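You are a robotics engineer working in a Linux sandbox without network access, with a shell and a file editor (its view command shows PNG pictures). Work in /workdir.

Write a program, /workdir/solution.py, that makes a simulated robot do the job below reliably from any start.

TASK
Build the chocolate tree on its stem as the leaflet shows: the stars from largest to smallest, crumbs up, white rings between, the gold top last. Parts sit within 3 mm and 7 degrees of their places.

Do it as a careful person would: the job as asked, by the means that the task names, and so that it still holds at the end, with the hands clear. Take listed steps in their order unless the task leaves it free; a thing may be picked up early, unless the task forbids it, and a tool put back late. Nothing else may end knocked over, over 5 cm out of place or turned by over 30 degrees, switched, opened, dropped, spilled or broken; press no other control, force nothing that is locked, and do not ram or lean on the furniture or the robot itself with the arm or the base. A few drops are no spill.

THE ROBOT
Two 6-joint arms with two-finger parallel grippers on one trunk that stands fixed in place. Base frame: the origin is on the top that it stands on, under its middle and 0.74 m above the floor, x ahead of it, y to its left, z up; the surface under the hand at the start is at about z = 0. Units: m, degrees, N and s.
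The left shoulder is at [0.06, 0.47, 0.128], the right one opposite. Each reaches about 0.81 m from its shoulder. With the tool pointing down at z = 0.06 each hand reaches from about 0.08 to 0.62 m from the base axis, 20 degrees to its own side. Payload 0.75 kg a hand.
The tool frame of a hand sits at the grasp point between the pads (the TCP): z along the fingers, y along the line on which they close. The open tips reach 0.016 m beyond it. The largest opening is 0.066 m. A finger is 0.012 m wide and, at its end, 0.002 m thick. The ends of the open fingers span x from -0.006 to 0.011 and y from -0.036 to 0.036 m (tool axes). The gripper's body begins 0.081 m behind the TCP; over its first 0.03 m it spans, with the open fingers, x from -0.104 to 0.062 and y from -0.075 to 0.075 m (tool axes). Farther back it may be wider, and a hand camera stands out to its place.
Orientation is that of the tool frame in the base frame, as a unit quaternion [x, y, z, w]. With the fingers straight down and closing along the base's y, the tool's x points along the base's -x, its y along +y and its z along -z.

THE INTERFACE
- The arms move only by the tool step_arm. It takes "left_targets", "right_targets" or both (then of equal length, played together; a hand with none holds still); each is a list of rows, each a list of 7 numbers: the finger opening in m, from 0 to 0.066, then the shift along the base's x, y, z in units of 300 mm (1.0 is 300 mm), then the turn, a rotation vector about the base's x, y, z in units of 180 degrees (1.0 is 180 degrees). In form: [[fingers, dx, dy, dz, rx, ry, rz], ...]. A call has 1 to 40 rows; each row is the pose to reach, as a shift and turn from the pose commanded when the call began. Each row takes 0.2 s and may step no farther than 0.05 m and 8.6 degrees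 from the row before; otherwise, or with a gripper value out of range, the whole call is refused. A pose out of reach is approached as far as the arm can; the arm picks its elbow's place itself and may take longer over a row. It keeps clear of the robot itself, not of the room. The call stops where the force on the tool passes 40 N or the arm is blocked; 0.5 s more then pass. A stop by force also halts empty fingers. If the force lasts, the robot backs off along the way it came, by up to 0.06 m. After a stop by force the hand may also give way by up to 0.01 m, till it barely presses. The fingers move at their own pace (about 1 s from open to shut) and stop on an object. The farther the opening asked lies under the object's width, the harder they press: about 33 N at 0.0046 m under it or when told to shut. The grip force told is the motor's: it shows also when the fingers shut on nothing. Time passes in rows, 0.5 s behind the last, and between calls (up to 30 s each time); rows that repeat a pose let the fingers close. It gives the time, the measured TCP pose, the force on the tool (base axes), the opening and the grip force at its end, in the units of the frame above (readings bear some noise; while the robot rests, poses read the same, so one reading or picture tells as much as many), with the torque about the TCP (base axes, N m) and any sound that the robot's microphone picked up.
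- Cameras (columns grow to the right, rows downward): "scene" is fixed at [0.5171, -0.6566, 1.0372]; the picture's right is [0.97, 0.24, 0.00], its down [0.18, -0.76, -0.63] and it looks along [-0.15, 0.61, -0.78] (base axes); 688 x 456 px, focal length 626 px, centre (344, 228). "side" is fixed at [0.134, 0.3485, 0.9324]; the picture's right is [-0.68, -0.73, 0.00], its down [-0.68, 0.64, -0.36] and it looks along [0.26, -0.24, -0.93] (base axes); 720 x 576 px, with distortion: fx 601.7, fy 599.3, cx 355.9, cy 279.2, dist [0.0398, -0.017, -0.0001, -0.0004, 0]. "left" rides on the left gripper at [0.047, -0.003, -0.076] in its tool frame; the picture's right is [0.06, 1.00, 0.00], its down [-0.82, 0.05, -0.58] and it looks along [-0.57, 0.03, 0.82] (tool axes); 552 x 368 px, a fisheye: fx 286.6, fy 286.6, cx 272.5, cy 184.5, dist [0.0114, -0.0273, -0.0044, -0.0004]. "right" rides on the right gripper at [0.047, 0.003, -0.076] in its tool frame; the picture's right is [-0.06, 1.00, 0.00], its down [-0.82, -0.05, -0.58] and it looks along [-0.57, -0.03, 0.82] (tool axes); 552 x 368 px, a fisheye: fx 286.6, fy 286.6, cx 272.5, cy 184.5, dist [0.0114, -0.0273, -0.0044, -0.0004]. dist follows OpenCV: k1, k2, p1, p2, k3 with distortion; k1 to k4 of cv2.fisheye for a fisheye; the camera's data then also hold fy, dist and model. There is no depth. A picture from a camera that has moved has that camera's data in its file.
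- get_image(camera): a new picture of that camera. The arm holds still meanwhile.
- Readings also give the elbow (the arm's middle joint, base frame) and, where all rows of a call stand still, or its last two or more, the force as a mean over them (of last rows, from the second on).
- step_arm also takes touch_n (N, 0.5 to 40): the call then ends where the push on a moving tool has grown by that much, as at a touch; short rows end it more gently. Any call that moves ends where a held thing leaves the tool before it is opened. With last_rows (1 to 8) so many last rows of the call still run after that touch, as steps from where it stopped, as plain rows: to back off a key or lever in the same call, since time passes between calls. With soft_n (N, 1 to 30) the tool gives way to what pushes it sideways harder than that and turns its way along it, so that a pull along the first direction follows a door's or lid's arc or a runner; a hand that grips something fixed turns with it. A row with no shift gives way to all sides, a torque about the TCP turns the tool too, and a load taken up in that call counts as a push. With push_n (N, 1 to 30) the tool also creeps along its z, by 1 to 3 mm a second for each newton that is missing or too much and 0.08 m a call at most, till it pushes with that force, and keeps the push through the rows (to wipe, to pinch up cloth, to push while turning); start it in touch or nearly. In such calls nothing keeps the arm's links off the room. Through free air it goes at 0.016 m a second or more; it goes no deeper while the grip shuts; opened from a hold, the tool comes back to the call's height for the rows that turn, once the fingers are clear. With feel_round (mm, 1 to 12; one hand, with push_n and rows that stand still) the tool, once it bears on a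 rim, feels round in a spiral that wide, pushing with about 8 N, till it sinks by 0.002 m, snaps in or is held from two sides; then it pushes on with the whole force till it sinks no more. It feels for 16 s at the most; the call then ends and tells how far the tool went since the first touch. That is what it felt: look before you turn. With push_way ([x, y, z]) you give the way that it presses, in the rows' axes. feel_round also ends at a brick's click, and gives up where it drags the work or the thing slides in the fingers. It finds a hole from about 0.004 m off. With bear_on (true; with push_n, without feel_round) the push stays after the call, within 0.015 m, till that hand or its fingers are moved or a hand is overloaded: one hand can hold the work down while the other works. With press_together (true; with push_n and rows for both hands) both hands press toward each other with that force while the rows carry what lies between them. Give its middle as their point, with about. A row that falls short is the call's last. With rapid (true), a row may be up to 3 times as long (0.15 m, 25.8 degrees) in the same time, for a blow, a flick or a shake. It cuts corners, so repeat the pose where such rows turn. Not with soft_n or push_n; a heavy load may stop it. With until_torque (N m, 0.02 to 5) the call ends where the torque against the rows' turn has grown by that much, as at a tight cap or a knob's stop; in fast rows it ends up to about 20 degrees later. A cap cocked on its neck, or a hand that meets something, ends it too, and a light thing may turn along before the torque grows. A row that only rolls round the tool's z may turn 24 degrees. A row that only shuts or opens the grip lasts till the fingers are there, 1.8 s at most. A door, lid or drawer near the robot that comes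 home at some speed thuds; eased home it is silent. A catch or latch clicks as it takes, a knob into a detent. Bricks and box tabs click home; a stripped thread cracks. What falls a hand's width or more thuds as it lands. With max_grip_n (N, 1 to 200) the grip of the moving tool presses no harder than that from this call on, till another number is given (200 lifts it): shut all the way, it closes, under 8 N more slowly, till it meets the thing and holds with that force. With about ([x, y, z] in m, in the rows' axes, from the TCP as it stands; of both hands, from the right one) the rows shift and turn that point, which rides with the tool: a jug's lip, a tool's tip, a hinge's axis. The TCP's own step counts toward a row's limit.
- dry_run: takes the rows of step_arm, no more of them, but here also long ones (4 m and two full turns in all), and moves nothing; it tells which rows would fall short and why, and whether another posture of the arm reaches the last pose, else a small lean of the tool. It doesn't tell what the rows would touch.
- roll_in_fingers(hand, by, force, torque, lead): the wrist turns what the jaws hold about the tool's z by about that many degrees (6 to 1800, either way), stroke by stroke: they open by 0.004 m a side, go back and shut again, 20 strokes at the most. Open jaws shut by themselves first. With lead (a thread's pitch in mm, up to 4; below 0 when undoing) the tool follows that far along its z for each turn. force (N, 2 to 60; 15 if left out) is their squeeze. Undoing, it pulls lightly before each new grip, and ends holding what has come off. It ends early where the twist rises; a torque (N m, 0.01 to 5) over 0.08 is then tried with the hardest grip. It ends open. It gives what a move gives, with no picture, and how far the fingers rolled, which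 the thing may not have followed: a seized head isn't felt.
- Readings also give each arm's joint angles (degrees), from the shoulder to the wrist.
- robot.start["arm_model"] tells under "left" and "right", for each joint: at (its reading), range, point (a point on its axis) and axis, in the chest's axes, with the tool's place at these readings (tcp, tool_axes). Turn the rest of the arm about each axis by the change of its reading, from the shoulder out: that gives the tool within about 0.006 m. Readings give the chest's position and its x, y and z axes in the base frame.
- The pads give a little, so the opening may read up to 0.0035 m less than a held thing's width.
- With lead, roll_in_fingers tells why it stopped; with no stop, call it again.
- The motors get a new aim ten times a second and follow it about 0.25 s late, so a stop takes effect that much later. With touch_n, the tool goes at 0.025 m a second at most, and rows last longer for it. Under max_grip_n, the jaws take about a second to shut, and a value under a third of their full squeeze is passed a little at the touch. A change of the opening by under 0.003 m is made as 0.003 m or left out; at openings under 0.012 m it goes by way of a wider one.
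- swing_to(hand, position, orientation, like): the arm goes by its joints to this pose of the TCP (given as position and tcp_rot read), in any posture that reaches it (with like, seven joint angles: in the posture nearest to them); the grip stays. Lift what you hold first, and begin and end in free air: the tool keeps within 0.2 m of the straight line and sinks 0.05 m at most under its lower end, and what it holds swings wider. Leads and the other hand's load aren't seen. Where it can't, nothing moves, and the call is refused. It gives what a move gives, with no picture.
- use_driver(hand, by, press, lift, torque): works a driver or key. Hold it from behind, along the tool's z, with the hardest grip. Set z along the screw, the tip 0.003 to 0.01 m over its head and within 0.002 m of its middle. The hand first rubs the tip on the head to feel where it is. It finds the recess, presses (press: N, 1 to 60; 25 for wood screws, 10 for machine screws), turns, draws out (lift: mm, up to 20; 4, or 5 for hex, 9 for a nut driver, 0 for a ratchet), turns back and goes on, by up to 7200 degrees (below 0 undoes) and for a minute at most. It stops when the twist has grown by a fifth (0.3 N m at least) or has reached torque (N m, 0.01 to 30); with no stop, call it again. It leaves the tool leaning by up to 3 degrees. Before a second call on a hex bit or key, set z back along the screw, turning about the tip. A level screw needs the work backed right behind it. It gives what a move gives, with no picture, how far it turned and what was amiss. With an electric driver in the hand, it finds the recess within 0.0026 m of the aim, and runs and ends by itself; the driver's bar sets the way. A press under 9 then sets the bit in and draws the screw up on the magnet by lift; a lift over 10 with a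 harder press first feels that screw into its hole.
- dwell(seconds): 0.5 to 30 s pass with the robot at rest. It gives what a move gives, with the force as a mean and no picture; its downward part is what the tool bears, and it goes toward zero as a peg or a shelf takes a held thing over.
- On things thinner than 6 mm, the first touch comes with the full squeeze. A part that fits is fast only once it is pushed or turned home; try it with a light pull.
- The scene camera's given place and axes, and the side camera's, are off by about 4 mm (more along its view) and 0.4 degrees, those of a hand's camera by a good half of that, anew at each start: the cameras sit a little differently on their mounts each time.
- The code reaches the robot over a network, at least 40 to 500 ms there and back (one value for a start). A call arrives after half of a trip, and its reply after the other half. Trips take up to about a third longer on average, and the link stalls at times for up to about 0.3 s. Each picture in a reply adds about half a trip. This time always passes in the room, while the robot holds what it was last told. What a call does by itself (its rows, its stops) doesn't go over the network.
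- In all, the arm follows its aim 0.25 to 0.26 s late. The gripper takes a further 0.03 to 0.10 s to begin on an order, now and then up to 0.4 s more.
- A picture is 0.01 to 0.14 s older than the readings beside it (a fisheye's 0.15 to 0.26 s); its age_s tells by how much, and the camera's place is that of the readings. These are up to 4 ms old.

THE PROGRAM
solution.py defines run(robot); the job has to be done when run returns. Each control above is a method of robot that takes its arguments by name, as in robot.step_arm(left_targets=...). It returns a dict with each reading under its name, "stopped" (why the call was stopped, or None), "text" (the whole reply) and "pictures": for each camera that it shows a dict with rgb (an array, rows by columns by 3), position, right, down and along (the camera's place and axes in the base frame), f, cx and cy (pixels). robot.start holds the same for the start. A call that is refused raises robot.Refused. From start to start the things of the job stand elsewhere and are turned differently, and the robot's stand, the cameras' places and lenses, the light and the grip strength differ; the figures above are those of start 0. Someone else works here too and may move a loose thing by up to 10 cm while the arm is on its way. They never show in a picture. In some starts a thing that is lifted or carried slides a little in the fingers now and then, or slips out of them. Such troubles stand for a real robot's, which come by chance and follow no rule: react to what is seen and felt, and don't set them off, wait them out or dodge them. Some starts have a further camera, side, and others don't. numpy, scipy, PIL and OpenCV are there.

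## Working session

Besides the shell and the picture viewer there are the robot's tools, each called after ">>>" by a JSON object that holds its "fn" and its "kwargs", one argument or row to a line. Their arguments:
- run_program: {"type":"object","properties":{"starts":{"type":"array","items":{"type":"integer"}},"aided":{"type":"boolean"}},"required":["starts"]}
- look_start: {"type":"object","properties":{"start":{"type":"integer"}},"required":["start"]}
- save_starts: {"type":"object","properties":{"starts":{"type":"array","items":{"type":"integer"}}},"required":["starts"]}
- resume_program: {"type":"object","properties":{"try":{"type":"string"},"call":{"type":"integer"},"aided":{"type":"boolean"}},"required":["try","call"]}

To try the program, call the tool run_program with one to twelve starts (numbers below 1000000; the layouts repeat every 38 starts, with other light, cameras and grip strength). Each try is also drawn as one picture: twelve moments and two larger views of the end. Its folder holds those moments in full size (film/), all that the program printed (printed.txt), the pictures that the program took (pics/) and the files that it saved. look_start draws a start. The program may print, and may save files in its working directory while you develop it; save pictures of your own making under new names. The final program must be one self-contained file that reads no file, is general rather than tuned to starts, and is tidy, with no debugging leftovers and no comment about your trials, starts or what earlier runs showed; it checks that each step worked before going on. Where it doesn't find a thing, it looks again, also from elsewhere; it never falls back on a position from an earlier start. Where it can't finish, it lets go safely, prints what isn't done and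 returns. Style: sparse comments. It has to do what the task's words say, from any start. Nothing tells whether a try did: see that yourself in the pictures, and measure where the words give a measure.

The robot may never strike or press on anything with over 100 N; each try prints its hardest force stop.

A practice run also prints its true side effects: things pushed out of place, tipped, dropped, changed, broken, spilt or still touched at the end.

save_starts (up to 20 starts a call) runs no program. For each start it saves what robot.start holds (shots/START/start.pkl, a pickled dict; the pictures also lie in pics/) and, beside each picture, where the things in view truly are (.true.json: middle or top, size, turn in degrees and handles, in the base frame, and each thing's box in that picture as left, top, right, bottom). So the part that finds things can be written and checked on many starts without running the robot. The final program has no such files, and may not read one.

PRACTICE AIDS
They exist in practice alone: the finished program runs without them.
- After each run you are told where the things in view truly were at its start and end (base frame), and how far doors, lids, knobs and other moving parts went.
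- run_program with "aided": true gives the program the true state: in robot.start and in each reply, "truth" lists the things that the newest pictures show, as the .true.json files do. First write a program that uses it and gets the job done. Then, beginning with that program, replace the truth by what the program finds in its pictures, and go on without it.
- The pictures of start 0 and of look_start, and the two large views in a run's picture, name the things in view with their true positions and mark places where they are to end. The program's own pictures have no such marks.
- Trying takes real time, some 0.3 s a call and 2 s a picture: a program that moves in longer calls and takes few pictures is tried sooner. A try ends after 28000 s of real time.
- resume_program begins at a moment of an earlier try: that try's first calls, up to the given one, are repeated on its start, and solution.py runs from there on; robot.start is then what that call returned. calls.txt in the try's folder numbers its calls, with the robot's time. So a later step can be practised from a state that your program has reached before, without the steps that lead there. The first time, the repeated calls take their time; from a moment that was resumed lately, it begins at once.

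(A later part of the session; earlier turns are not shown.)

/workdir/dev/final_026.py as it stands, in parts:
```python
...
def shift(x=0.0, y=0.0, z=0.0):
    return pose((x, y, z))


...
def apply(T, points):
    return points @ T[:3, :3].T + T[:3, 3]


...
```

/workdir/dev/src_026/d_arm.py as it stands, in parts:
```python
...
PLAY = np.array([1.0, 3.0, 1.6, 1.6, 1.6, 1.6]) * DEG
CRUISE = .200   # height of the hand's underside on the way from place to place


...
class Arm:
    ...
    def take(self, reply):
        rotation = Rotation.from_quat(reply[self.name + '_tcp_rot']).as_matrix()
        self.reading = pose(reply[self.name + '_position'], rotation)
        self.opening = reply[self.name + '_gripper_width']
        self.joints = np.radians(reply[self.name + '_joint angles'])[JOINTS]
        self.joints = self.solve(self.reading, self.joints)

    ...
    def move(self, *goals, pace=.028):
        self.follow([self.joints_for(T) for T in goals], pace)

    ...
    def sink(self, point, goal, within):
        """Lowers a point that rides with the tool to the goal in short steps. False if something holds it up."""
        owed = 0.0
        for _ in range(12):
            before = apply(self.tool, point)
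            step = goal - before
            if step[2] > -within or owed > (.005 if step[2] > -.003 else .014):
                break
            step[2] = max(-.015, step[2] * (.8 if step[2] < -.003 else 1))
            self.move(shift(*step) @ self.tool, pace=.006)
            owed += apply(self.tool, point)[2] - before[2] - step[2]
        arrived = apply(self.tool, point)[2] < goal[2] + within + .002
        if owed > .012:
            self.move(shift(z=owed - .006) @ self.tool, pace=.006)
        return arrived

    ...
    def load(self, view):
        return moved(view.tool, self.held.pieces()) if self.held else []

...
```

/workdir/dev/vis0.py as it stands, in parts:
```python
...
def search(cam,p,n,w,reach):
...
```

View /workdir/dev/v0.jpg

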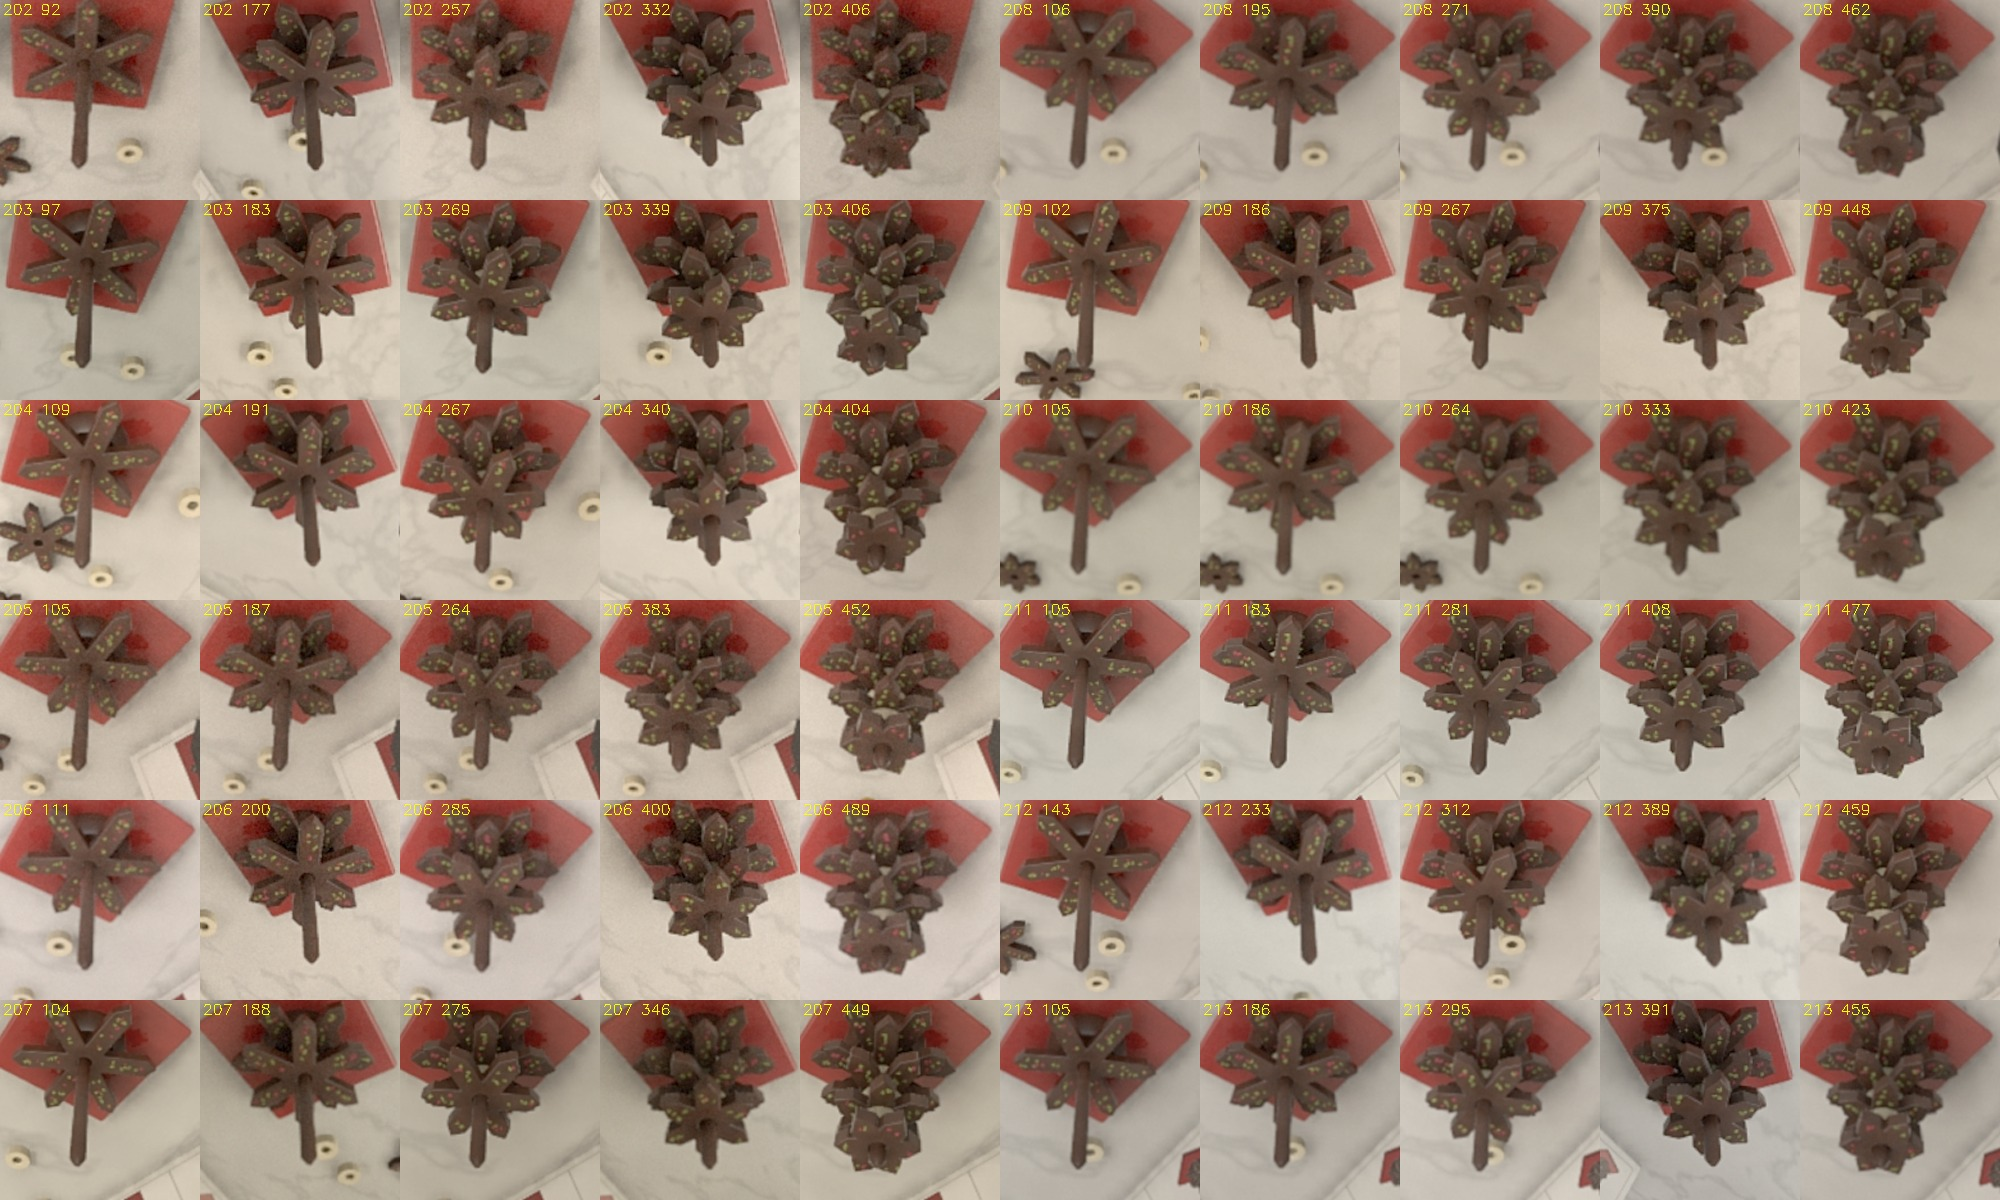

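View /workdir/dev/v.jpg

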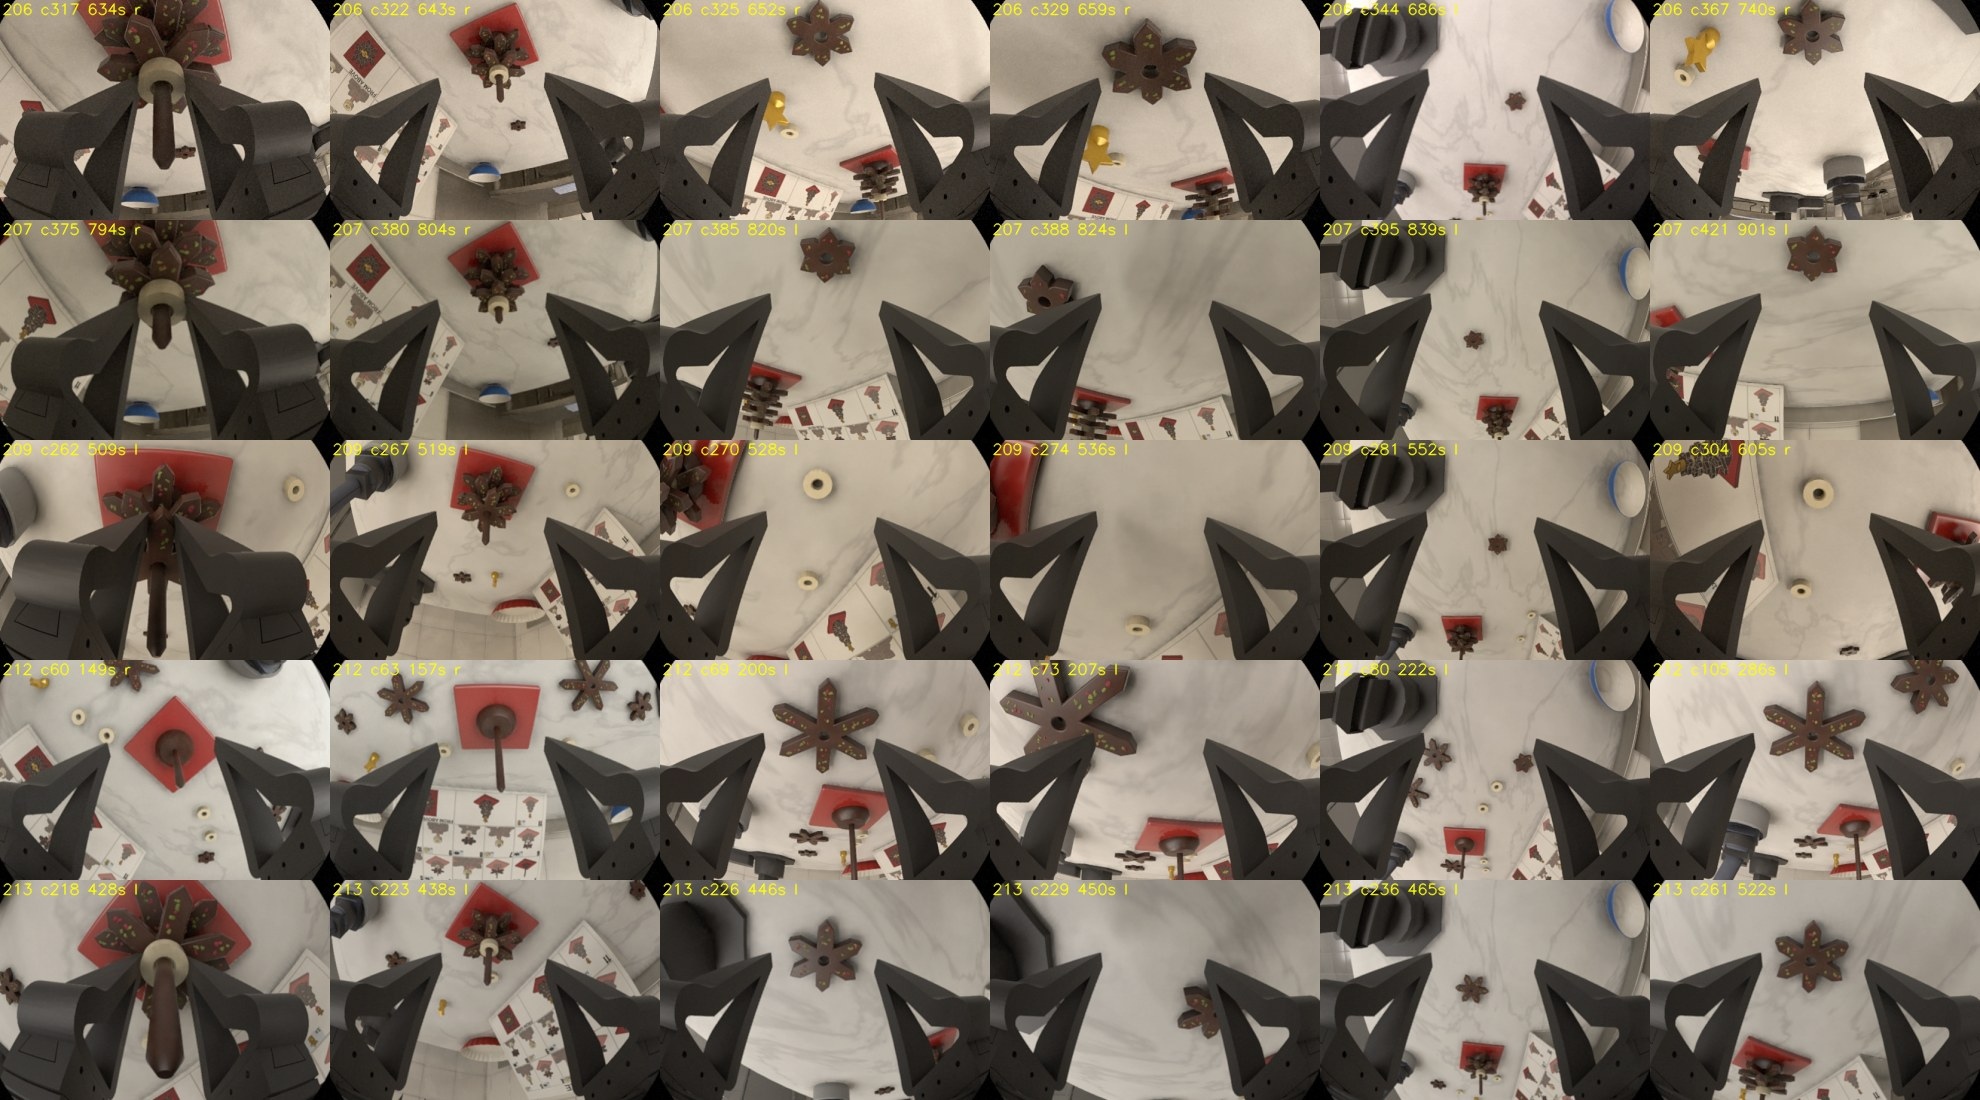

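```bash
cd /workdir/runs/027_start206; sed -n 323,346p calls.txt | tr '\n' ';'; echo; ls film; cat /workdir/dev/pics.py; cat /workdir/dev/crop.py
```

```text
323 650.2 s step_arm;324 652.2 s step_arm;325 652.2 s get_image;326 654.2 s step_arm;327 656.2 s step_arm;328 658.5 s step_arm;329 658.6 s get_image;330 659.6 s step_arm;331 661.2 s step_arm;332 662.3 s step_arm;333 663.5 s step_arm;334 664.6 s step_arm;335 665.8 s step_arm;336 667.4 s step_arm;337 668.3 s step_arm;338 673.5 s step_arm;339 674.4 s step_arm;340 678.8 s step_arm;341 681.3 s step_arm;342 683.3 s step_arm;343 685.9 s step_arm;344 685.9 s get_image;345 688.7 s step_arm;346 691.3 s step_arm;
00_0s.png
01_38s.png
02_63s.png
03_107s.png
04_189s.png
05_273s.png
06_343s.png
07_475s.png
08_654s.png
09_852s.png
10_949s.png
11_1108s.png
import sys,glob,cv2,numpy as np
run,t0,t1=sys.argv[1],float(sys.argv[2]),float(sys.argv[3]); W=int(sys.argv[4]) if len(sys.argv)>4 else 276
d=f'/workdir/runs/{run}'
calls=[l.split() for l in open(d+'/calls.txt') if l.split() and l.split()[0].isdigit()]
imgs=[(int(c[0]),float(c[1])) for c in calls if c[3]=='get_image']
files=sorted((f for f in glob.glob(d+'/pics/*.png') if not f.split('/')[-1].startswith('000_')),key=lambda f:int(f.split('/')[-1].split('_')[0]))
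print(len(imgs),len(files))
out=[]
for (c,t),f in zip(imgs,files):
    if t0<=t<=t1:
        im=cv2.resize(cv2.imread(f),(W,W*2//3),interpolation=cv2.INTER_AREA); im=np.uint8(255*(im/255.)**.75)
        cv2.putText(im,f'{c} {t:.0f}s {f.split("_")[-1][0]}',(2,14),0,.5,(0,255,255),1,cv2.LINE_AA); out.append(im)
n=1932//W
while len(out)%n: out.append(out[0]*0)
cv2.imwrite('v.jpg',np.vstack([np.hstack(out[i:i+n]) for i in range(0,len(out),n)]),[1,88])
import sys,glob,cv2,numpy as np
run=sys.argv[1]; want=[int(a) for a in sys.argv[2:]]
d=f'/workdir/runs/{run}'
calls=[l.split() for l in open(d+'/calls.txt') if l.split() and l.split()[0].isdigit()]
imgs=[(int(c[0]),float(c[1])) for c in calls if c[3]=='get_image']
files=sorted((f for f in glob.glob(d+'/pics/*.png') if not f.split('/')[-1].startswith('000_')),key=lambda f:int(f.split('/')[-1].split('_')[0]))
out=[]
for (c,t),f in zip(imgs,files):
    if c in want:
        im=cv2.resize(cv2.imread(f)[60:368,192:352],None,fx=2.2,fy=2.2,interpolation=cv2.INTER_CUBIC); im=np.uint8(255*(im/255.)**.55)
        cv2.putText(im,f'{c} {t:.0f}s',(2,14),0,.5,(0,255,255),1,cv2.LINE_AA); out.append(im)
n=5
while len(out)%n: out.append(out[0]*0)
cv2.imwrite('v.jpg',np.vstack([np.hstack(out[i:i+n]) for i in range(0,len(out),n)]),[1,88])
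```

```bash
cd /workdir; cat > solution.py <<'EOF'
def run(robot):
    print(robot.start['text'][:1500])
    for cam in ('right', 'scene'):
        r = robot.get_image(camera=cam)
        for t in r.get('truth', []):
            if 'small' in str(t): print(cam, t)
EOF
```

```text
(no output)
```

>>> {"fn": "resume_program", "kwargs": {
  "try": "027_start206",
  "call": 336,
  "aided": true
}}

```text
start 206: the program ran to its end; ended at 668 s after 2 calls; force stops 1, the hardest at 46 N; side effects: none; picture: runs/028_start206/film.png
truly, at the start (base frame, m): chocolate tree stem middle [0.285, 0.04, 0.073], turned -92.0 degrees; largest chocolate star middle [0.222, 0.188, 0.006], turned -86.0 degrees; white chocolate ring middle [0.42, 0.075, 0.006], turned -119.0 degrees; large chocolate star middle [0.204, -0.118, 0.006], turned -100.0 degrees; white chocolate ring middle [0.316, -0.082, 0.006], turned 122.0 degrees; medium chocolate star middle [0.202, 0.322, 0.006], turned -32.0 degrees; white chocolate ring middle [0.377, 0.2, 0.006], turned 100.0 degrees; small chocolate star middle [0.177, -0.281, 0.006], turned -68.0 degrees; white chocolate ring middle [0.319, -0.196, 0.006], turned -121.0 degrees; smallest chocolate star middle [0.349, 0.311, 0.006], turned 130.0 degrees; gold tree top middle [0.277, -0.253, 0.026], turned 111.0 degrees; tree leaflet middle [0.581, 0.003, 0.133], turned -96.0 degrees
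truly, at the end (base frame, m): chocolate tree stem middle [0.285, 0.039, 0.073], turned -92.0 degrees; largest chocolate star middle [0.285, 0.039, 0.036], turned -92.0 degrees; white chocolate ring middle [0.284, 0.04, 0.07], turned -130.0 degrees; large chocolate star middle [0.285, 0.039, 0.059], turned -122.0 degrees; white chocolate ring middle [0.285, 0.039, 0.093], turned 131.0 degrees; medium chocolate star middle [0.285, 0.039, 0.081], turned -152.0 degrees; white chocolate ring middle [0.285, 0.04, 0.047], turned 123.0 degrees; small chocolate star middle [0.177, -0.281, 0.006], turned -68.0 degrees; white chocolate ring middle [0.319, -0.196, 0.006], turned -121.0 degrees; smallest chocolate star middle [0.349, 0.311, 0.006], turned 130.0 degrees; gold tree top middle [0.277, -0.253, 0.026], turned 111.0 degrees; pie dish middle [0.56, -0.48, 0.023], turned -90.0 degrees
time_s: 667.4
left_position: [0.2566, 0.4336, 0.3014]
left_tcp_rot: [0.72, 0.686, 0.09, -0.049]
left_force: [0.5, 0.6, 0.0]
left_mean force: [0.13, 0.17, -0.27]
left_torque: [0.0, -0.03, 0.02]
left_gripper_width: 0.0658
left_grip_force: 0.0
left_joint angles: [22.2, -28.6, 0.0, 103.7, -12.2, 105.4, -73.9]
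left_elbow: [-0.025, 0.5038, 0.4199]
right_position: [0.18, -0.2816, 0.0178]
right_tcp_rot: [-0.482, 0.865, 0.041, 0.13]
right_force: [0.5, -2.5, 6.3]
right_mean force: [-0.17, -1.8, 6.83]
right_torque: [0.03, 0.35, 0.08]
right_gripper_width: 0.0658
right_grip_force: 0.1
right_joint angles: [61.0, -17.0, 0.0, 154.8, -8.4, 27.3, 9.6]
right_elbow: [0.045, -0.4969, 0.432]
left joints allow a turn about the tool's z of: [100.0, -240.0]
chest position: [0.0, 0.0, 0.1281]
chest axes: [[1.0, 0.0, 0.0], [0.0, 1.0, -0.0001], [0.0, 0.0001, 1.0]]
stops so far: 1, the hardest at 46 N
right {'name': 'small chocolate star', 'centre': [0.177, -0.281, 0.006], 'size': [0.068, 0.059, 0.011], 'yaw': -68.0, 'tilt': 0, 'foot_top_z': [0.0, 0.011]}
right {'name': 'smallest chocolate star', 'centre': [0.349, 0.311, 0.006], 'size': [0.054, 0.047, 0.011], 'yaw': 130.0, 'tilt': 0, 'foot_top_z': [0.0, 0.011]}
scene {'name': 'small chocolate star', 'centre': [0.177, -0.281, 0.006], 'size': [0.068, 0.059, 0.011], 'yaw': -68.0, 'tilt': 0, 'foot_top_z': [0.0, 0.011]}
scene {'name': 'smallest chocolate star', 'centre': [0.349, 0.311, 0.006], 'size': [0.054, 0.047, 0.011], 'yaw': 130.0, 'tilt': 0, 'foot_top_z': [0.0, 0.011]}
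```

```bash
cd /workdir; cp dev/final_026.py solution.py; md5sum solution.py; ls runs | tail -2; d=$(ls -d runs/028*); cat $d/printed.txt; ls $d/pics | tail
```

```text
cdfd047cdd8fb903d30912e259c0f8c6  solution.py
027_start213
028_start206
time_s: 667.4
left_position: [0.2566, 0.4336, 0.3014]
left_tcp_rot: [0.72, 0.686, 0.09, -0.049]
left_force: [0.5, 0.6, 0.0]
left_mean force: [0.13, 0.17, -0.27]
left_torque: [0.0, -0.03, 0.02]
left_gripper_width: 0.0658
left_grip_force: 0.0
left_joint angles: [22.2, -28.6, 0.0, 103.7, -12.2, 105.4, -73.9]
left_elbow: [-0.025, 0.5038, 0.4199]
right_position: [0.18, -0.2816, 0.0178]
right_tcp_rot: [-0.482, 0.865, 0.041, 0.13]
right_force: [0.5, -2.5, 6.3]
right_mean force: [-0.17, -1.8, 6.83]
right_torque: [0.03, 0.35, 0.08]
right_gripper_width: 0.0658
right_grip_force: 0.1
right_joint angles: [61.0, -17.0, 0.0, 154.8, -8.4, 27.3, 9.6]
right_elbow: [0.045, -0.4969, 0.432]
left joints allow a turn about the tool's z of: [100.0, -240.0]
chest position: [0.0, 0.0, 0.1281]
chest axes: [[1.0, 0.0, 0.0], [0.0, 1.0, -0.0001], [0.0, 0.0001, 1.0]]
stops so far: 1, the hardest at 46 N
right {'name': 'small chocolate star', 'centre': [0.177, -0.281, 0.006], 'size': [0.068, 0.059, 0.011], 'yaw': -68.0, 'tilt': 0, 'foot_top_z': [0.0, 0.011]}
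right {'name': 'smallest chocolate star', 'centre': [0.349, 0.311, 0.006], 'size': [0.054, 0.047, 0.011], 'yaw': 130.0, 'tilt': 0, 'foot_top_z': [0.0, 0.011]}
scene {'name': 'small chocolate star', 'centre': [0.177, -0.281, 0.006], 'size': [0.068, 0.059, 0.011], 'yaw': -68.0, 'tilt': 0, 'foot_top_z': [0.0, 0.011]}
scene {'name': 'smallest chocolate star', 'centre': [0.349, 0.311, 0.006], 'size': [0.054, 0.047, 0.011], 'yaw': 130.0, 'tilt': 0, 'foot_top_z': [0.0, 0.011]}
382_right.json
382_right.png
383_scene.json
383_scene.png
```

```bash
cd /workdir/dev; python3 - <<'EOF'
import cv2,glob,numpy as np,json,pickle
d='/workdir/runs/028_start206/pics/'
a=cv2.imread(d+'382_right.png'); b=cv2.imread(d+'383_scene.png')
a=cv2.resize(a,None,fx=1.6,fy=1.6,interpolation=cv2.INTER_CUBIC)
b=cv2.resize(b,(888,589),interpolation=cv2.INTER_CUBIC)
cv2.imwrite('v.jpg',np.uint8(255*(np.hstack([a,b])/255.)**.7),[1,90])
s=pickle.load(open(sorted(glob.glob('/workdir/shots/*/start.pkl'))[0],'rb'))
print(s['arm_model']['right']['range'])
EOF
```

```text
[[-175.0, 175.0], [-104.0, 70.0], [0.0, 0.0], [2.0, 178.0], [-175.0, 175.0], [-105.0, 126.0], [-175.0, 175.0]]
```

View /workdir/dev/v.jpg

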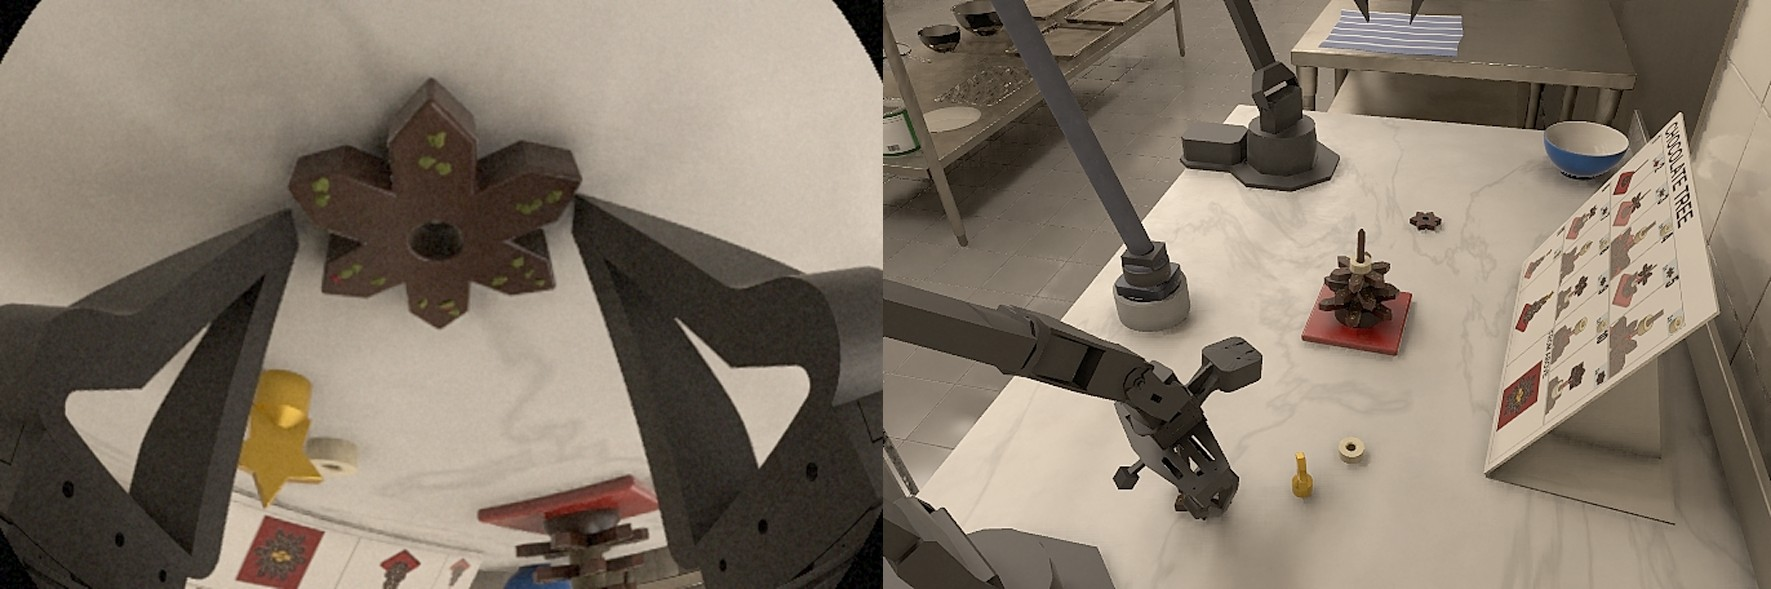

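```bash
cd /workdir; cat > solution.py <<'EOF'
def run(robot):
    r = robot.start
    print(r['right_position'], r['right_force'])
    for k in range(30):
        dz = -.003 if k < 4 else -.001
        r = robot.step_arm(right_targets=[[.066, 0, 0, dz / .3, 0, 0, 0]] * 3)
        print(k, dz, r['right_position'], r['right_force'], r.get('right_mean force'), r['stopped'])
        if r['stopped'] or r['right_force'][2] > 28:
            break
    robot.step_arm(right_targets=[[.066, 0, 0, .03, 0, 0, 0], [.066, 0, 0, .08, 0, 0, 0]])
EOF
```

```text
(no output)
```

>>> {"fn": "resume_program", "kwargs": {
  "try": "027_start206",
  "call": 330,
  "aided": true
}}

```text
start 206: the program ran to its end; ended at 676 s after 14 calls; force stops 0; side effects: none; picture: runs/029_start206/film.png
truly, at the start (base frame, m): chocolate tree stem middle [0.285, 0.04, 0.073], turned -92.0 degrees; largest chocolate star middle [0.222, 0.188, 0.006], turned -86.0 degrees; white chocolate ring middle [0.42, 0.075, 0.006], turned -119.0 degrees; large chocolate star middle [0.204, -0.118, 0.006], turned -100.0 degrees; white chocolate ring middle [0.316, -0.082, 0.006], turned 122.0 degrees; medium chocolate star middle [0.202, 0.322, 0.006], turned -32.0 degrees; white chocolate ring middle [0.377, 0.2, 0.006], turned 100.0 degrees; small chocolate star middle [0.177, -0.281, 0.006], turned -68.0 degrees; white chocolate ring middle [0.319, -0.196, 0.006], turned -121.0 degrees; smallest chocolate star middle [0.349, 0.311, 0.006], turned 130.0 degrees; gold tree top middle [0.277, -0.253, 0.026], turned 111.0 degrees; tree leaflet middle [0.581, 0.003, 0.133], turned -96.0 degrees
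truly, at the end (base frame, m): chocolate tree stem middle [0.285, 0.039, 0.073], turned -92.0 degrees; largest chocolate star middle [0.285, 0.039, 0.036], turned -92.0 degrees; white chocolate ring middle [0.284, 0.04, 0.07], turned -130.0 degrees; large chocolate star middle [0.285, 0.039, 0.059], turned -122.0 degrees; white chocolate ring middle [0.285, 0.039, 0.093], turned 131.0 degrees; medium chocolate star middle [0.285, 0.039, 0.081], turned -152.0 degrees; white chocolate ring middle [0.285, 0.04, 0.047], turned 123.0 degrees; small chocolate star middle [0.177, -0.281, 0.006], turned -68.0 degrees; white chocolate ring middle [0.319, -0.196, 0.006], turned -121.0 degrees; smallest chocolate star middle [0.349, 0.311, 0.006], turned 130.0 degrees; gold tree top middle [0.277, -0.253, 0.026], turned 111.0 degrees; pie dish middle [0.56, -0.48, 0.023], turned -90.0 degrees
[0.1793, -0.282, 0.0349] [0.3, -1.1, 2.3]
0 -0.003 [0.1793, -0.282, 0.0331] [-1.4, 1.4, 5.4] [-0.44, 0.66, 5.01] None
1 -0.003 [0.1795, -0.2833, 0.0307] [-0.4, 1.5, 5.6] [-0.18, 1.13, 5.0] None
2 -0.003 [0.1801, -0.2822, 0.027] [-0.3, 0.5, 5.5] [-0.49, 1.18, 5.19] None
3 -0.003 [0.1804, -0.2817, 0.0239] [0.3, 0.3, 5.8] [0.63, 0.34, 5.04] None
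4 -0.001 [0.1806, -0.2815, 0.0229] [-1.2, 0.8, 5.4] [-0.51, 1.05, 4.88] None
5 -0.001 [0.1805, -0.2815, 0.0217] [0.3, 1.6, 5.7] [-0.1, 0.94, 5.08] None
6 -0.001 [0.1804, -0.2822, 0.0206] [1.6, -0.2, 4.6] [0.96, -0.07, 4.43] None
7 -0.001 [0.1803, -0.2823, 0.0204] [1.5, -0.1, 5.0] [0.88, 0.08, 5.04] None
8 -0.001 [0.1801, -0.2823, 0.0187] [-0.4, -0.2, 4.5] [-0.04, 0.11, 5.09] None
9 -0.001 [0.1805, -0.2812, 0.0176] [-0.5, -0.2, 7.2] [-0.03, 0.33, 5.86] None
10 -0.001 [0.1805, -0.2811, 0.0175] [-0.3, -2.0, 15.1] [-1.26, -2.01, 15.3] None
11 -0.001 [0.1804, -0.281, 0.0175] [-3.7, -5.2, 24.4] [-3.07, -6.19, 24.1] None
12 -0.001 [0.1804, -0.2808, 0.0175] [-4.8, -7.4, 29.7] [-4.93, -7.5, 30.11] None
```

```bash
cd /workdir; cp dev/final_026.py solution.py; md5sum solution.py; cat dev/../src/z_debug.py | head -90
```

```text
cdfd047cdd8fb903d30912e259c0f8c6  solution.py


# ================= development only
import pickle, time, traceback
np.set_printoptions(suppress=True, linewidth=220, precision=1)
KK = np.array([1e3] * 3 + [1 / DEG] * 3)
LOG = open('log.txt', 'w'); STATE = {'n': 0, 't': 0, 'fits': [], 'views': [], 'depth': 0, 'truth': {}}


def log(*a):
    print('%5.0f' % STATE['t'], *a, file=LOG, flush=True)


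def p6(T):
    return np.r_[T[:3, 3], rotvec(T @ turn(z=-yaw_of(T)))[:2], yaw_of(T)] * KK


def hook(cls, name, before=None, after=None):
    f = getattr(cls, name)

    def g(self, *a, **k):
        if before: before(self, *a, **k)
        r = f(self, *a, **k)
        if after: after(self, r, *a, **k)
        return r
    setattr(cls, name, g)


class Spy:
    def __init__(s, robot):
        s.robot, s.start, s.Refused = robot, robot.start, robot.Refused; s.calls = 0

    def __getattr__(s, name):
        def call(**k):
            r = getattr(s.robot, name)(**k); s.calls += 1
            STATE['t'] = r.get('time_s', STATE['t']); STATE['last'] = r; STATE['calls'] = s.calls
            if r.get('stopped'): log('STOPPED call', s.calls, r['stopped'])
            if name == 'step_arm':
                h = 'left' if 'left_targets' in k else 'right'; STATE['force'] = np.array(r[h + '_force'])
                for line in r['text'].split('\n'):
                    if 'sound' in line.lower() or 'heard' in line.lower(): log('SOUND', line[:200])
            if name == 'get_image':
                STATE['n'] += 1; STATE['pic'] = {a: b for a, b in r['pictures'][k['camera']].items() if a != 'rgb'}
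            for t in r.get('truth', []):
                if 'centre' not in t: continue
                known = STATE['truth'].setdefault(t['name'], []); c = np.r_[np.array(t['centre']) * 1e3, t.get('tilt', 0) / 2]
                b = STATE.get('b'); mine = b and any(a.held and norm(apply(a.tool @ a.held.pose, np.array([0, 0, a.held.kind.height / 2])) * 1e3 - c[:3]) < 25 for a in b.arms)
                if not mine and all(norm(c - o) > 2.5 for o in known):
                    if len(known) >= (4 if 'ring' in t['name'] else 1) or 'stem' in t['name']: log('TRUTH', t['name'], c[:3], t['yaw'], t.get('tilt'))
                    known.append(c)
            return r
        return call


def after_look(arm, view):
    view.n = STATE['n']; b = STATE['b']
    STATE['views'].append(dict(n=view.n, arm=arm.name, pic=STATE['pic'], tool=view.tool, mount=view.mount, opening=view.opening, joints=arm.joints,
                               tree=b.tree.pose, stack=[(t.kind.name, t.pose) for t in b.tree.stack], call=STATE['calls'], truth=STATE['last'].get('truth'),
                               held=arm.held and (arm.held.kind.name, arm.held.pose)))


def after_fit(view, fit, pieces, guess, sigma, reach=8., others=()):
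    import sys
    who = sys._getframe(2).f_code.co_name
    if who in ('find', 'true_mount', 'fit_part', '<listcomp>', 'find_leaflet', '<genexpr>') or not hasattr(view, 'n'): return
    STATE['fits'].append((view.n, who, moved(fit.pose, pieces), list(others), fit.score))
    log('   #%d %s c%d n%d s%.2f' % (view.n, who, pieces[0][0], fit.points, fit.score), gap(guess, fit.pose) * KK)


hook(Arm, 'look', after=after_look)
hook(View, 'fit', after=after_fit)
hook(Arm, 'settle', after=lambda s, r, T, *a: log('   settle', gap(T, s.tool) * KK) if a else None)
hook(Arm, 'set_jaws', before=lambda s, w, *a: STATE.update(T0=s.tool), after=lambda s, r, w, *a, **k: log('   grip', w, s.opening, STATE['last'][s.name + '_grip_force'], gap(STATE['T0'], s.tool) * KK))
hook(Builder, 'get_bearings', after=lambda s, r: log('bearings', [a.offsets / DEG for a in s.arms], 'tree', p6(s.tree.pose), 'leaflet', s.leaflet and s.leaflet[0][1][[0, 4], :2].ravel() * 1e3))
hook(Builder, 'map_parts', after=lambda s, r, *a, **k: log('map', [(t.kind.name + '*' * bool(t.kind.fallen), np.round(p6(t.pose)[[0, 1, 2, 5]]).tolist()) for t in s.loose]))
hook(Builder, 'plan', after=lambda s, p, k: log('PLAN call', STATE['calls'], k.name, p.arm.name, p.grip.width, 'tilt %.0f cost %.1f' % (np.degrees(np.arctan2(p.grasp[0, 2], -p.grasp[2, 2])), p.cost), p6(p.thing.pose)[:2], p.release is not None and p6(p.release), 'FALLEN' * bool(p.thing.kind.fallen)))
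hook(Builder, 'pick', after=lambda s, r, p: log(' held off nominal', p6(p.grasp @ p.arm.held.pose)) if r else log('REPLAN', p.thing.kind.fallen, p6(p.thing.pose)))
hook(Arm, 'sink', before=lambda s, *a: STATE.update(c0=STATE['calls']), after=lambda s, r, p, g, w: log('   sink', r, STATE['calls'] - STATE['c0'], (apply(s.tool, p) - g) * 1e3, 'F', STATE['force']))
hook(Builder, 'straighten', before=lambda s, part, e: log('STRAIGHTEN', part.kind.name, e / DEG))
hook(Builder, 'see_stack', after=lambda s, r, arm, parts: log(' STACK', r, [float(round(wrap(yaw_of(p.pose), 30 * DEG) / DEG, 1)) for p in parts if p.kind.period]))
hook(Builder, 'see_tree', after=lambda s, r, *a, **k: log('  part in tree', p6(r), 'F', STATE['force']))
hook(Builder, 'inspect', after=lambda s, r, arm: log(' INSPECT', r, len(s.tree.stack), s.tree.stack and p6(s.tree.stack[-1].pose), 'tree', p6(s.tree.pose)))
hook(Trouble, '__init__', before=lambda s, *a: (log('TROUBLE call', STATE.get('calls'), *a), STATE.setdefault('troubles', []).append(a[0][:70])))
_calibrate = calibrate


def calibrate(seen):
    T, ok = _calibrate(seen)
    g = np.array([gap(arm.chain(v.joints + arm.offsets)[0], T @ inv(P) @ v.tool) * KK for arm, v, P in seen])
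    log('calib', [a.name[0] for a, _, _ in seen].count('l'), len(seen), 'rms', np.sqrt((g ** 2).mean(0)), 'max', abs(g).max(0), ok)
```

```bash
cd /workdir/runs; python3 - <<'EOF'
import glob,re,numpy as np
rows=[]
for f in sorted(glob.glob('02[1235]_start*/log.txt')):
    L=open(f).read().split('\n')
    for i,l in enumerate(L):
        m=re.search(r'sink (True|False) (\d+) \[(.*?)\] F \[(.*?)\]',l)
        if not m: continue
        nxt=next((x for x in L[i+1:i+4] if 'TRUTH' not in x),'')
        kind='pick' if 'grip 0.0 ' in nxt else 'down' if 'grip' in nxt else 'stem'
        rows.append((kind,m[1]=='True',int(m[2]),np.array(m[3].split(),float),np.array(m[4].split(),float),f,l.split()[0]))
for k in ('pick','down','stem'):
    R=[r for r in rows if r[0]==k]
    Fz=np.array([r[4][2] for r in R])
    print(k,len(R),'Fz pct',np.percentile(Fz,[0,5,25,50,75,90,95,99,100]).round(1),'hist',np.histogram(Fz,[-50,0,4,6,8,10,12,14,16,20,25,30,50])[0])
    for r in sorted(R,key=lambda r:-r[4][2])[:14]: print('   ',r[1],r[2],r[3],r[4],r[5][:14],r[6])
EOF
```

```text
pick 373 Fz pct [ 0.6  2.6  3.7  4.2  4.7  5.5  6.8 10.8 13.7] hist [  0 141 202  17   7   5   1   0   0   0   0   0]
    True 3 [0.2 0.3 0.4] [-1.9  1.5 13.7] 022_start33/lo 890
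    True 2 [-1.   1.  -0.1] [-2.2 -0.5 11.8] 022_start31/lo 831
    True 3 [ 0.   0.  -0.1] [-0.2 -0.7 11.3] 023_start111/l 832
    True 3 [-0.1  0.1  0.1] [ 0.9 -1.1 11.2] 025_start1001/ 752
    True 3 [ 0.2  0.3 -0.4] [-0.1 -0.3 10.6] 023_start110/l 203
    True 3 [-0.1 -0.2  0.1] [-1.3  0.9 10. ] 022_start31/lo 595
    True 3 [-0.1  0.7  0.1] [1.4 1.1 9.9] 025_start1003/ 861
    True 3 [ 0.3 -0.9 -0.5] [-0.1 -0.3  8.9] 025_start1003/ 313
    True 3 [-0.9  0.5 -0.2] [-0.2 -0.5  8.5] 022_start27/lo 901
    True 3 [-0.5 -0.6 -0.4] [-1.7 -0.8  8.4] 021_start26/lo 925
    True 3 [-0.1 -0.1 -0.3] [1.4 0.  8.1] 023_start103/l 672
    True 3 [-0.   0.3 -1. ] [-1.8  0.5  8.1] 023_start111/l 423
    True 3 [-0.4  0.2 -0.4] [0.3 0.1 8. ] 022_start24/lo 754
    True 3 [-0.2 -0.8  0.3] [ 5.8 -1.2  7.9] 021_start27/lo 1508
down 63 Fz pct [ 2.8  3.4  4.4  5.9  7.8  9.4 10.9 13.4 14.1] hist [ 0 11 21 16 10  2  2  1  0  0  0  0]
    True 4 [0.2 0.5 3. ] [ 1.5  6.5 14.1] 025_start1004/ 1133
    True 5 [-0.5  1.2  1.8] [ 1.   2.8 13. ] 021_start24/lo 1359
    True 5 [-0.1 -0.1  1.6] [ -1.7 -10.5  12.8] 025_start1003/ 881
    True 4 [-0.   1.2  1.3] [ 1.6  7.6 10.9] 022_start24/lo 876
    True 4 [-0.   0.1  2.2] [ -1.3 -14.1  10.6] 022_start24/lo 1291
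    True 3 [ 0.4 -0.4  0.4] [ 1.2 -2.6  9.4] 023_start102/l 784
    True 3 [-0.5 -0.5  1. ] [ 0.5 -0.1  9.4] 023_start104/l 1017
    True 3 [-0.   0.9  0.9] [ 2.  11.5  9.2] 025_start1004/ 745
    True 3 [-0.7 -0.4  1. ] [1.  5.8 9. ] 021_start27/lo 1599
    True 3 [-0.5 -0.2  1.4] [-0.4  0.7  9. ] 023_start100/l 1056
    True 3 [-1.6 -0.2 -0.2] [ 1.1 11.8  9. ] 023_start107/l 1080
    True 3 [-0.3 -0.   0.9] [-0.5 -1.1  8.7] 023_start109/l 720
    True 3 [0.6 0.7 1.4] [ 3.3 10.4  8.4] 021_start24/lo 1010
    True 3 [-0.6  1.8  0.8] [1.6 5.1 8.4] 022_start28/lo 1179
stem 1104 Fz pct [-3.7  3.1  3.8  4.3  4.8  5.7  6.9 12.8 18.4] hist [  2 359 652  52  17   8   6   4   4   0   0   0]
    True 3 [ 0.8 -0.7  3.5] [ 9.3 -9.8 18.4] 021_start27/lo 1252
    True 4 [-1.3  4.3 -6. ] [ 2.7 -2.3 16.4] 021_start24/lo 1291
    True 4 [-2.6  1.6 -2.1] [ 5.3 -7.4 16.2] 021_start24/lo 555
    True 3 [ 3.1 -0.5  2.4] [ 3.9  1.7 16. ] 022_start32/lo 831
    True 5 [0.4 0.5 1. ] [ 1.4  3.7 15.9] 021_start26/lo 1188
    True 3 [-4.4 -0.6 -5.3] [ 1.3 -4.7 15.8] 021_start29/lo 1279
    True 0 [-4.4 -1.  -2.8] [ 1.3 -4.7 15.8] 021_start29/lo 1279
    True 2 [ 1.  -4.5  0.8] [  9.3 -13.2  14. ] 022_start28/lo 1121
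    False 2 [-3.4  3.  21.4] [-11.6  14.5  13.7] 021_start24/lo 559
    True 6 [ 0.2 -0.5  0.8] [ 1.5 -2.1 13.5] 021_start25/lo 773
    False 4 [ 0.6 -1.3  8.7] [-4.8  6.2 12.9] 022_start28/lo 737
    True 1 [-1.8 -4.3 -0.2] [  9.  -15.2  12.8] 022_start27/lo 1409
    True 2 [ 1.1 -0.6  1.6] [ 2.9 -4.7 12.6] 022_start32/lo 519
    True 3 [-2.3  3.7 -5.9] [ 3.  -3.5 12. ] 022_start28/lo 1115
```

```bash
cd /workdir/dev; python3 - <<'EOF'
p='/workdir/src/d_arm.py'
s=open(p).read()
def rep(a,b):
    global s
    assert s.count(a)==1,a
    s=s.replace(a,b)
rep("CRUISE = .200   # height of the hand's underside on the way from place to place\n",
    "CRUISE = .200   # height of the hand's underside on the way from place to place\n"
    "BEARING = 20    # N; an upward force beyond this is more than the joints' friction\n".replace('BEARING = 20    #','CONTACT = 20    #'))
rep("        self.opening = reply[self.name + '_gripper_width']\n",
    "        self.opening = reply[self.name + '_gripper_width']\n        self.push = reply[self.name + '_force'][2]\n")
rep("""            owed += apply(self.tool, point)[2] - before[2] - step[2]
""","""            owed += apply(self.tool, point)[2] - before[2] - step[2]
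            if self.push > CONTACT:
                break
""")
rep("""        if owed > .012:
            self.move(shift(z=owed - .006) @ self.tool, pace=.006)
""","""        if owed > .012 or self.push > CONTACT:
            self.move(shift(z=max(.002, owed - .006)) @ self.tool, pace=.006)
""")
open(p,'w').write(s)
EOF
./build.sh final; diff final_026.py ../solution.py; awk 'length>120' ../solution.py; cp ../solution.py final_030.py; cp -r ../src src_030; md5sum ../solution.py
```

```text
1472 ../solution.py
628a629
> CONTACT = 20    # N; an upward force beyond this is more than the joints' friction
683a685
>         self.push = reply[self.name + '_force'][2]
798a801,802
>             if self.push > CONTACT:
>                 break
800,801c804,805
<         if owed > .012:
<             self.move(shift(z=owed - .006) @ self.tool, pace=.006)
---
>         if owed > .012 or self.push > CONTACT:
>             self.move(shift(z=max(.002, owed - .006)) @ self.tool, pace=.006)
14eb32a028cc05334c25ce75e6c60aff  ../solution.py
```

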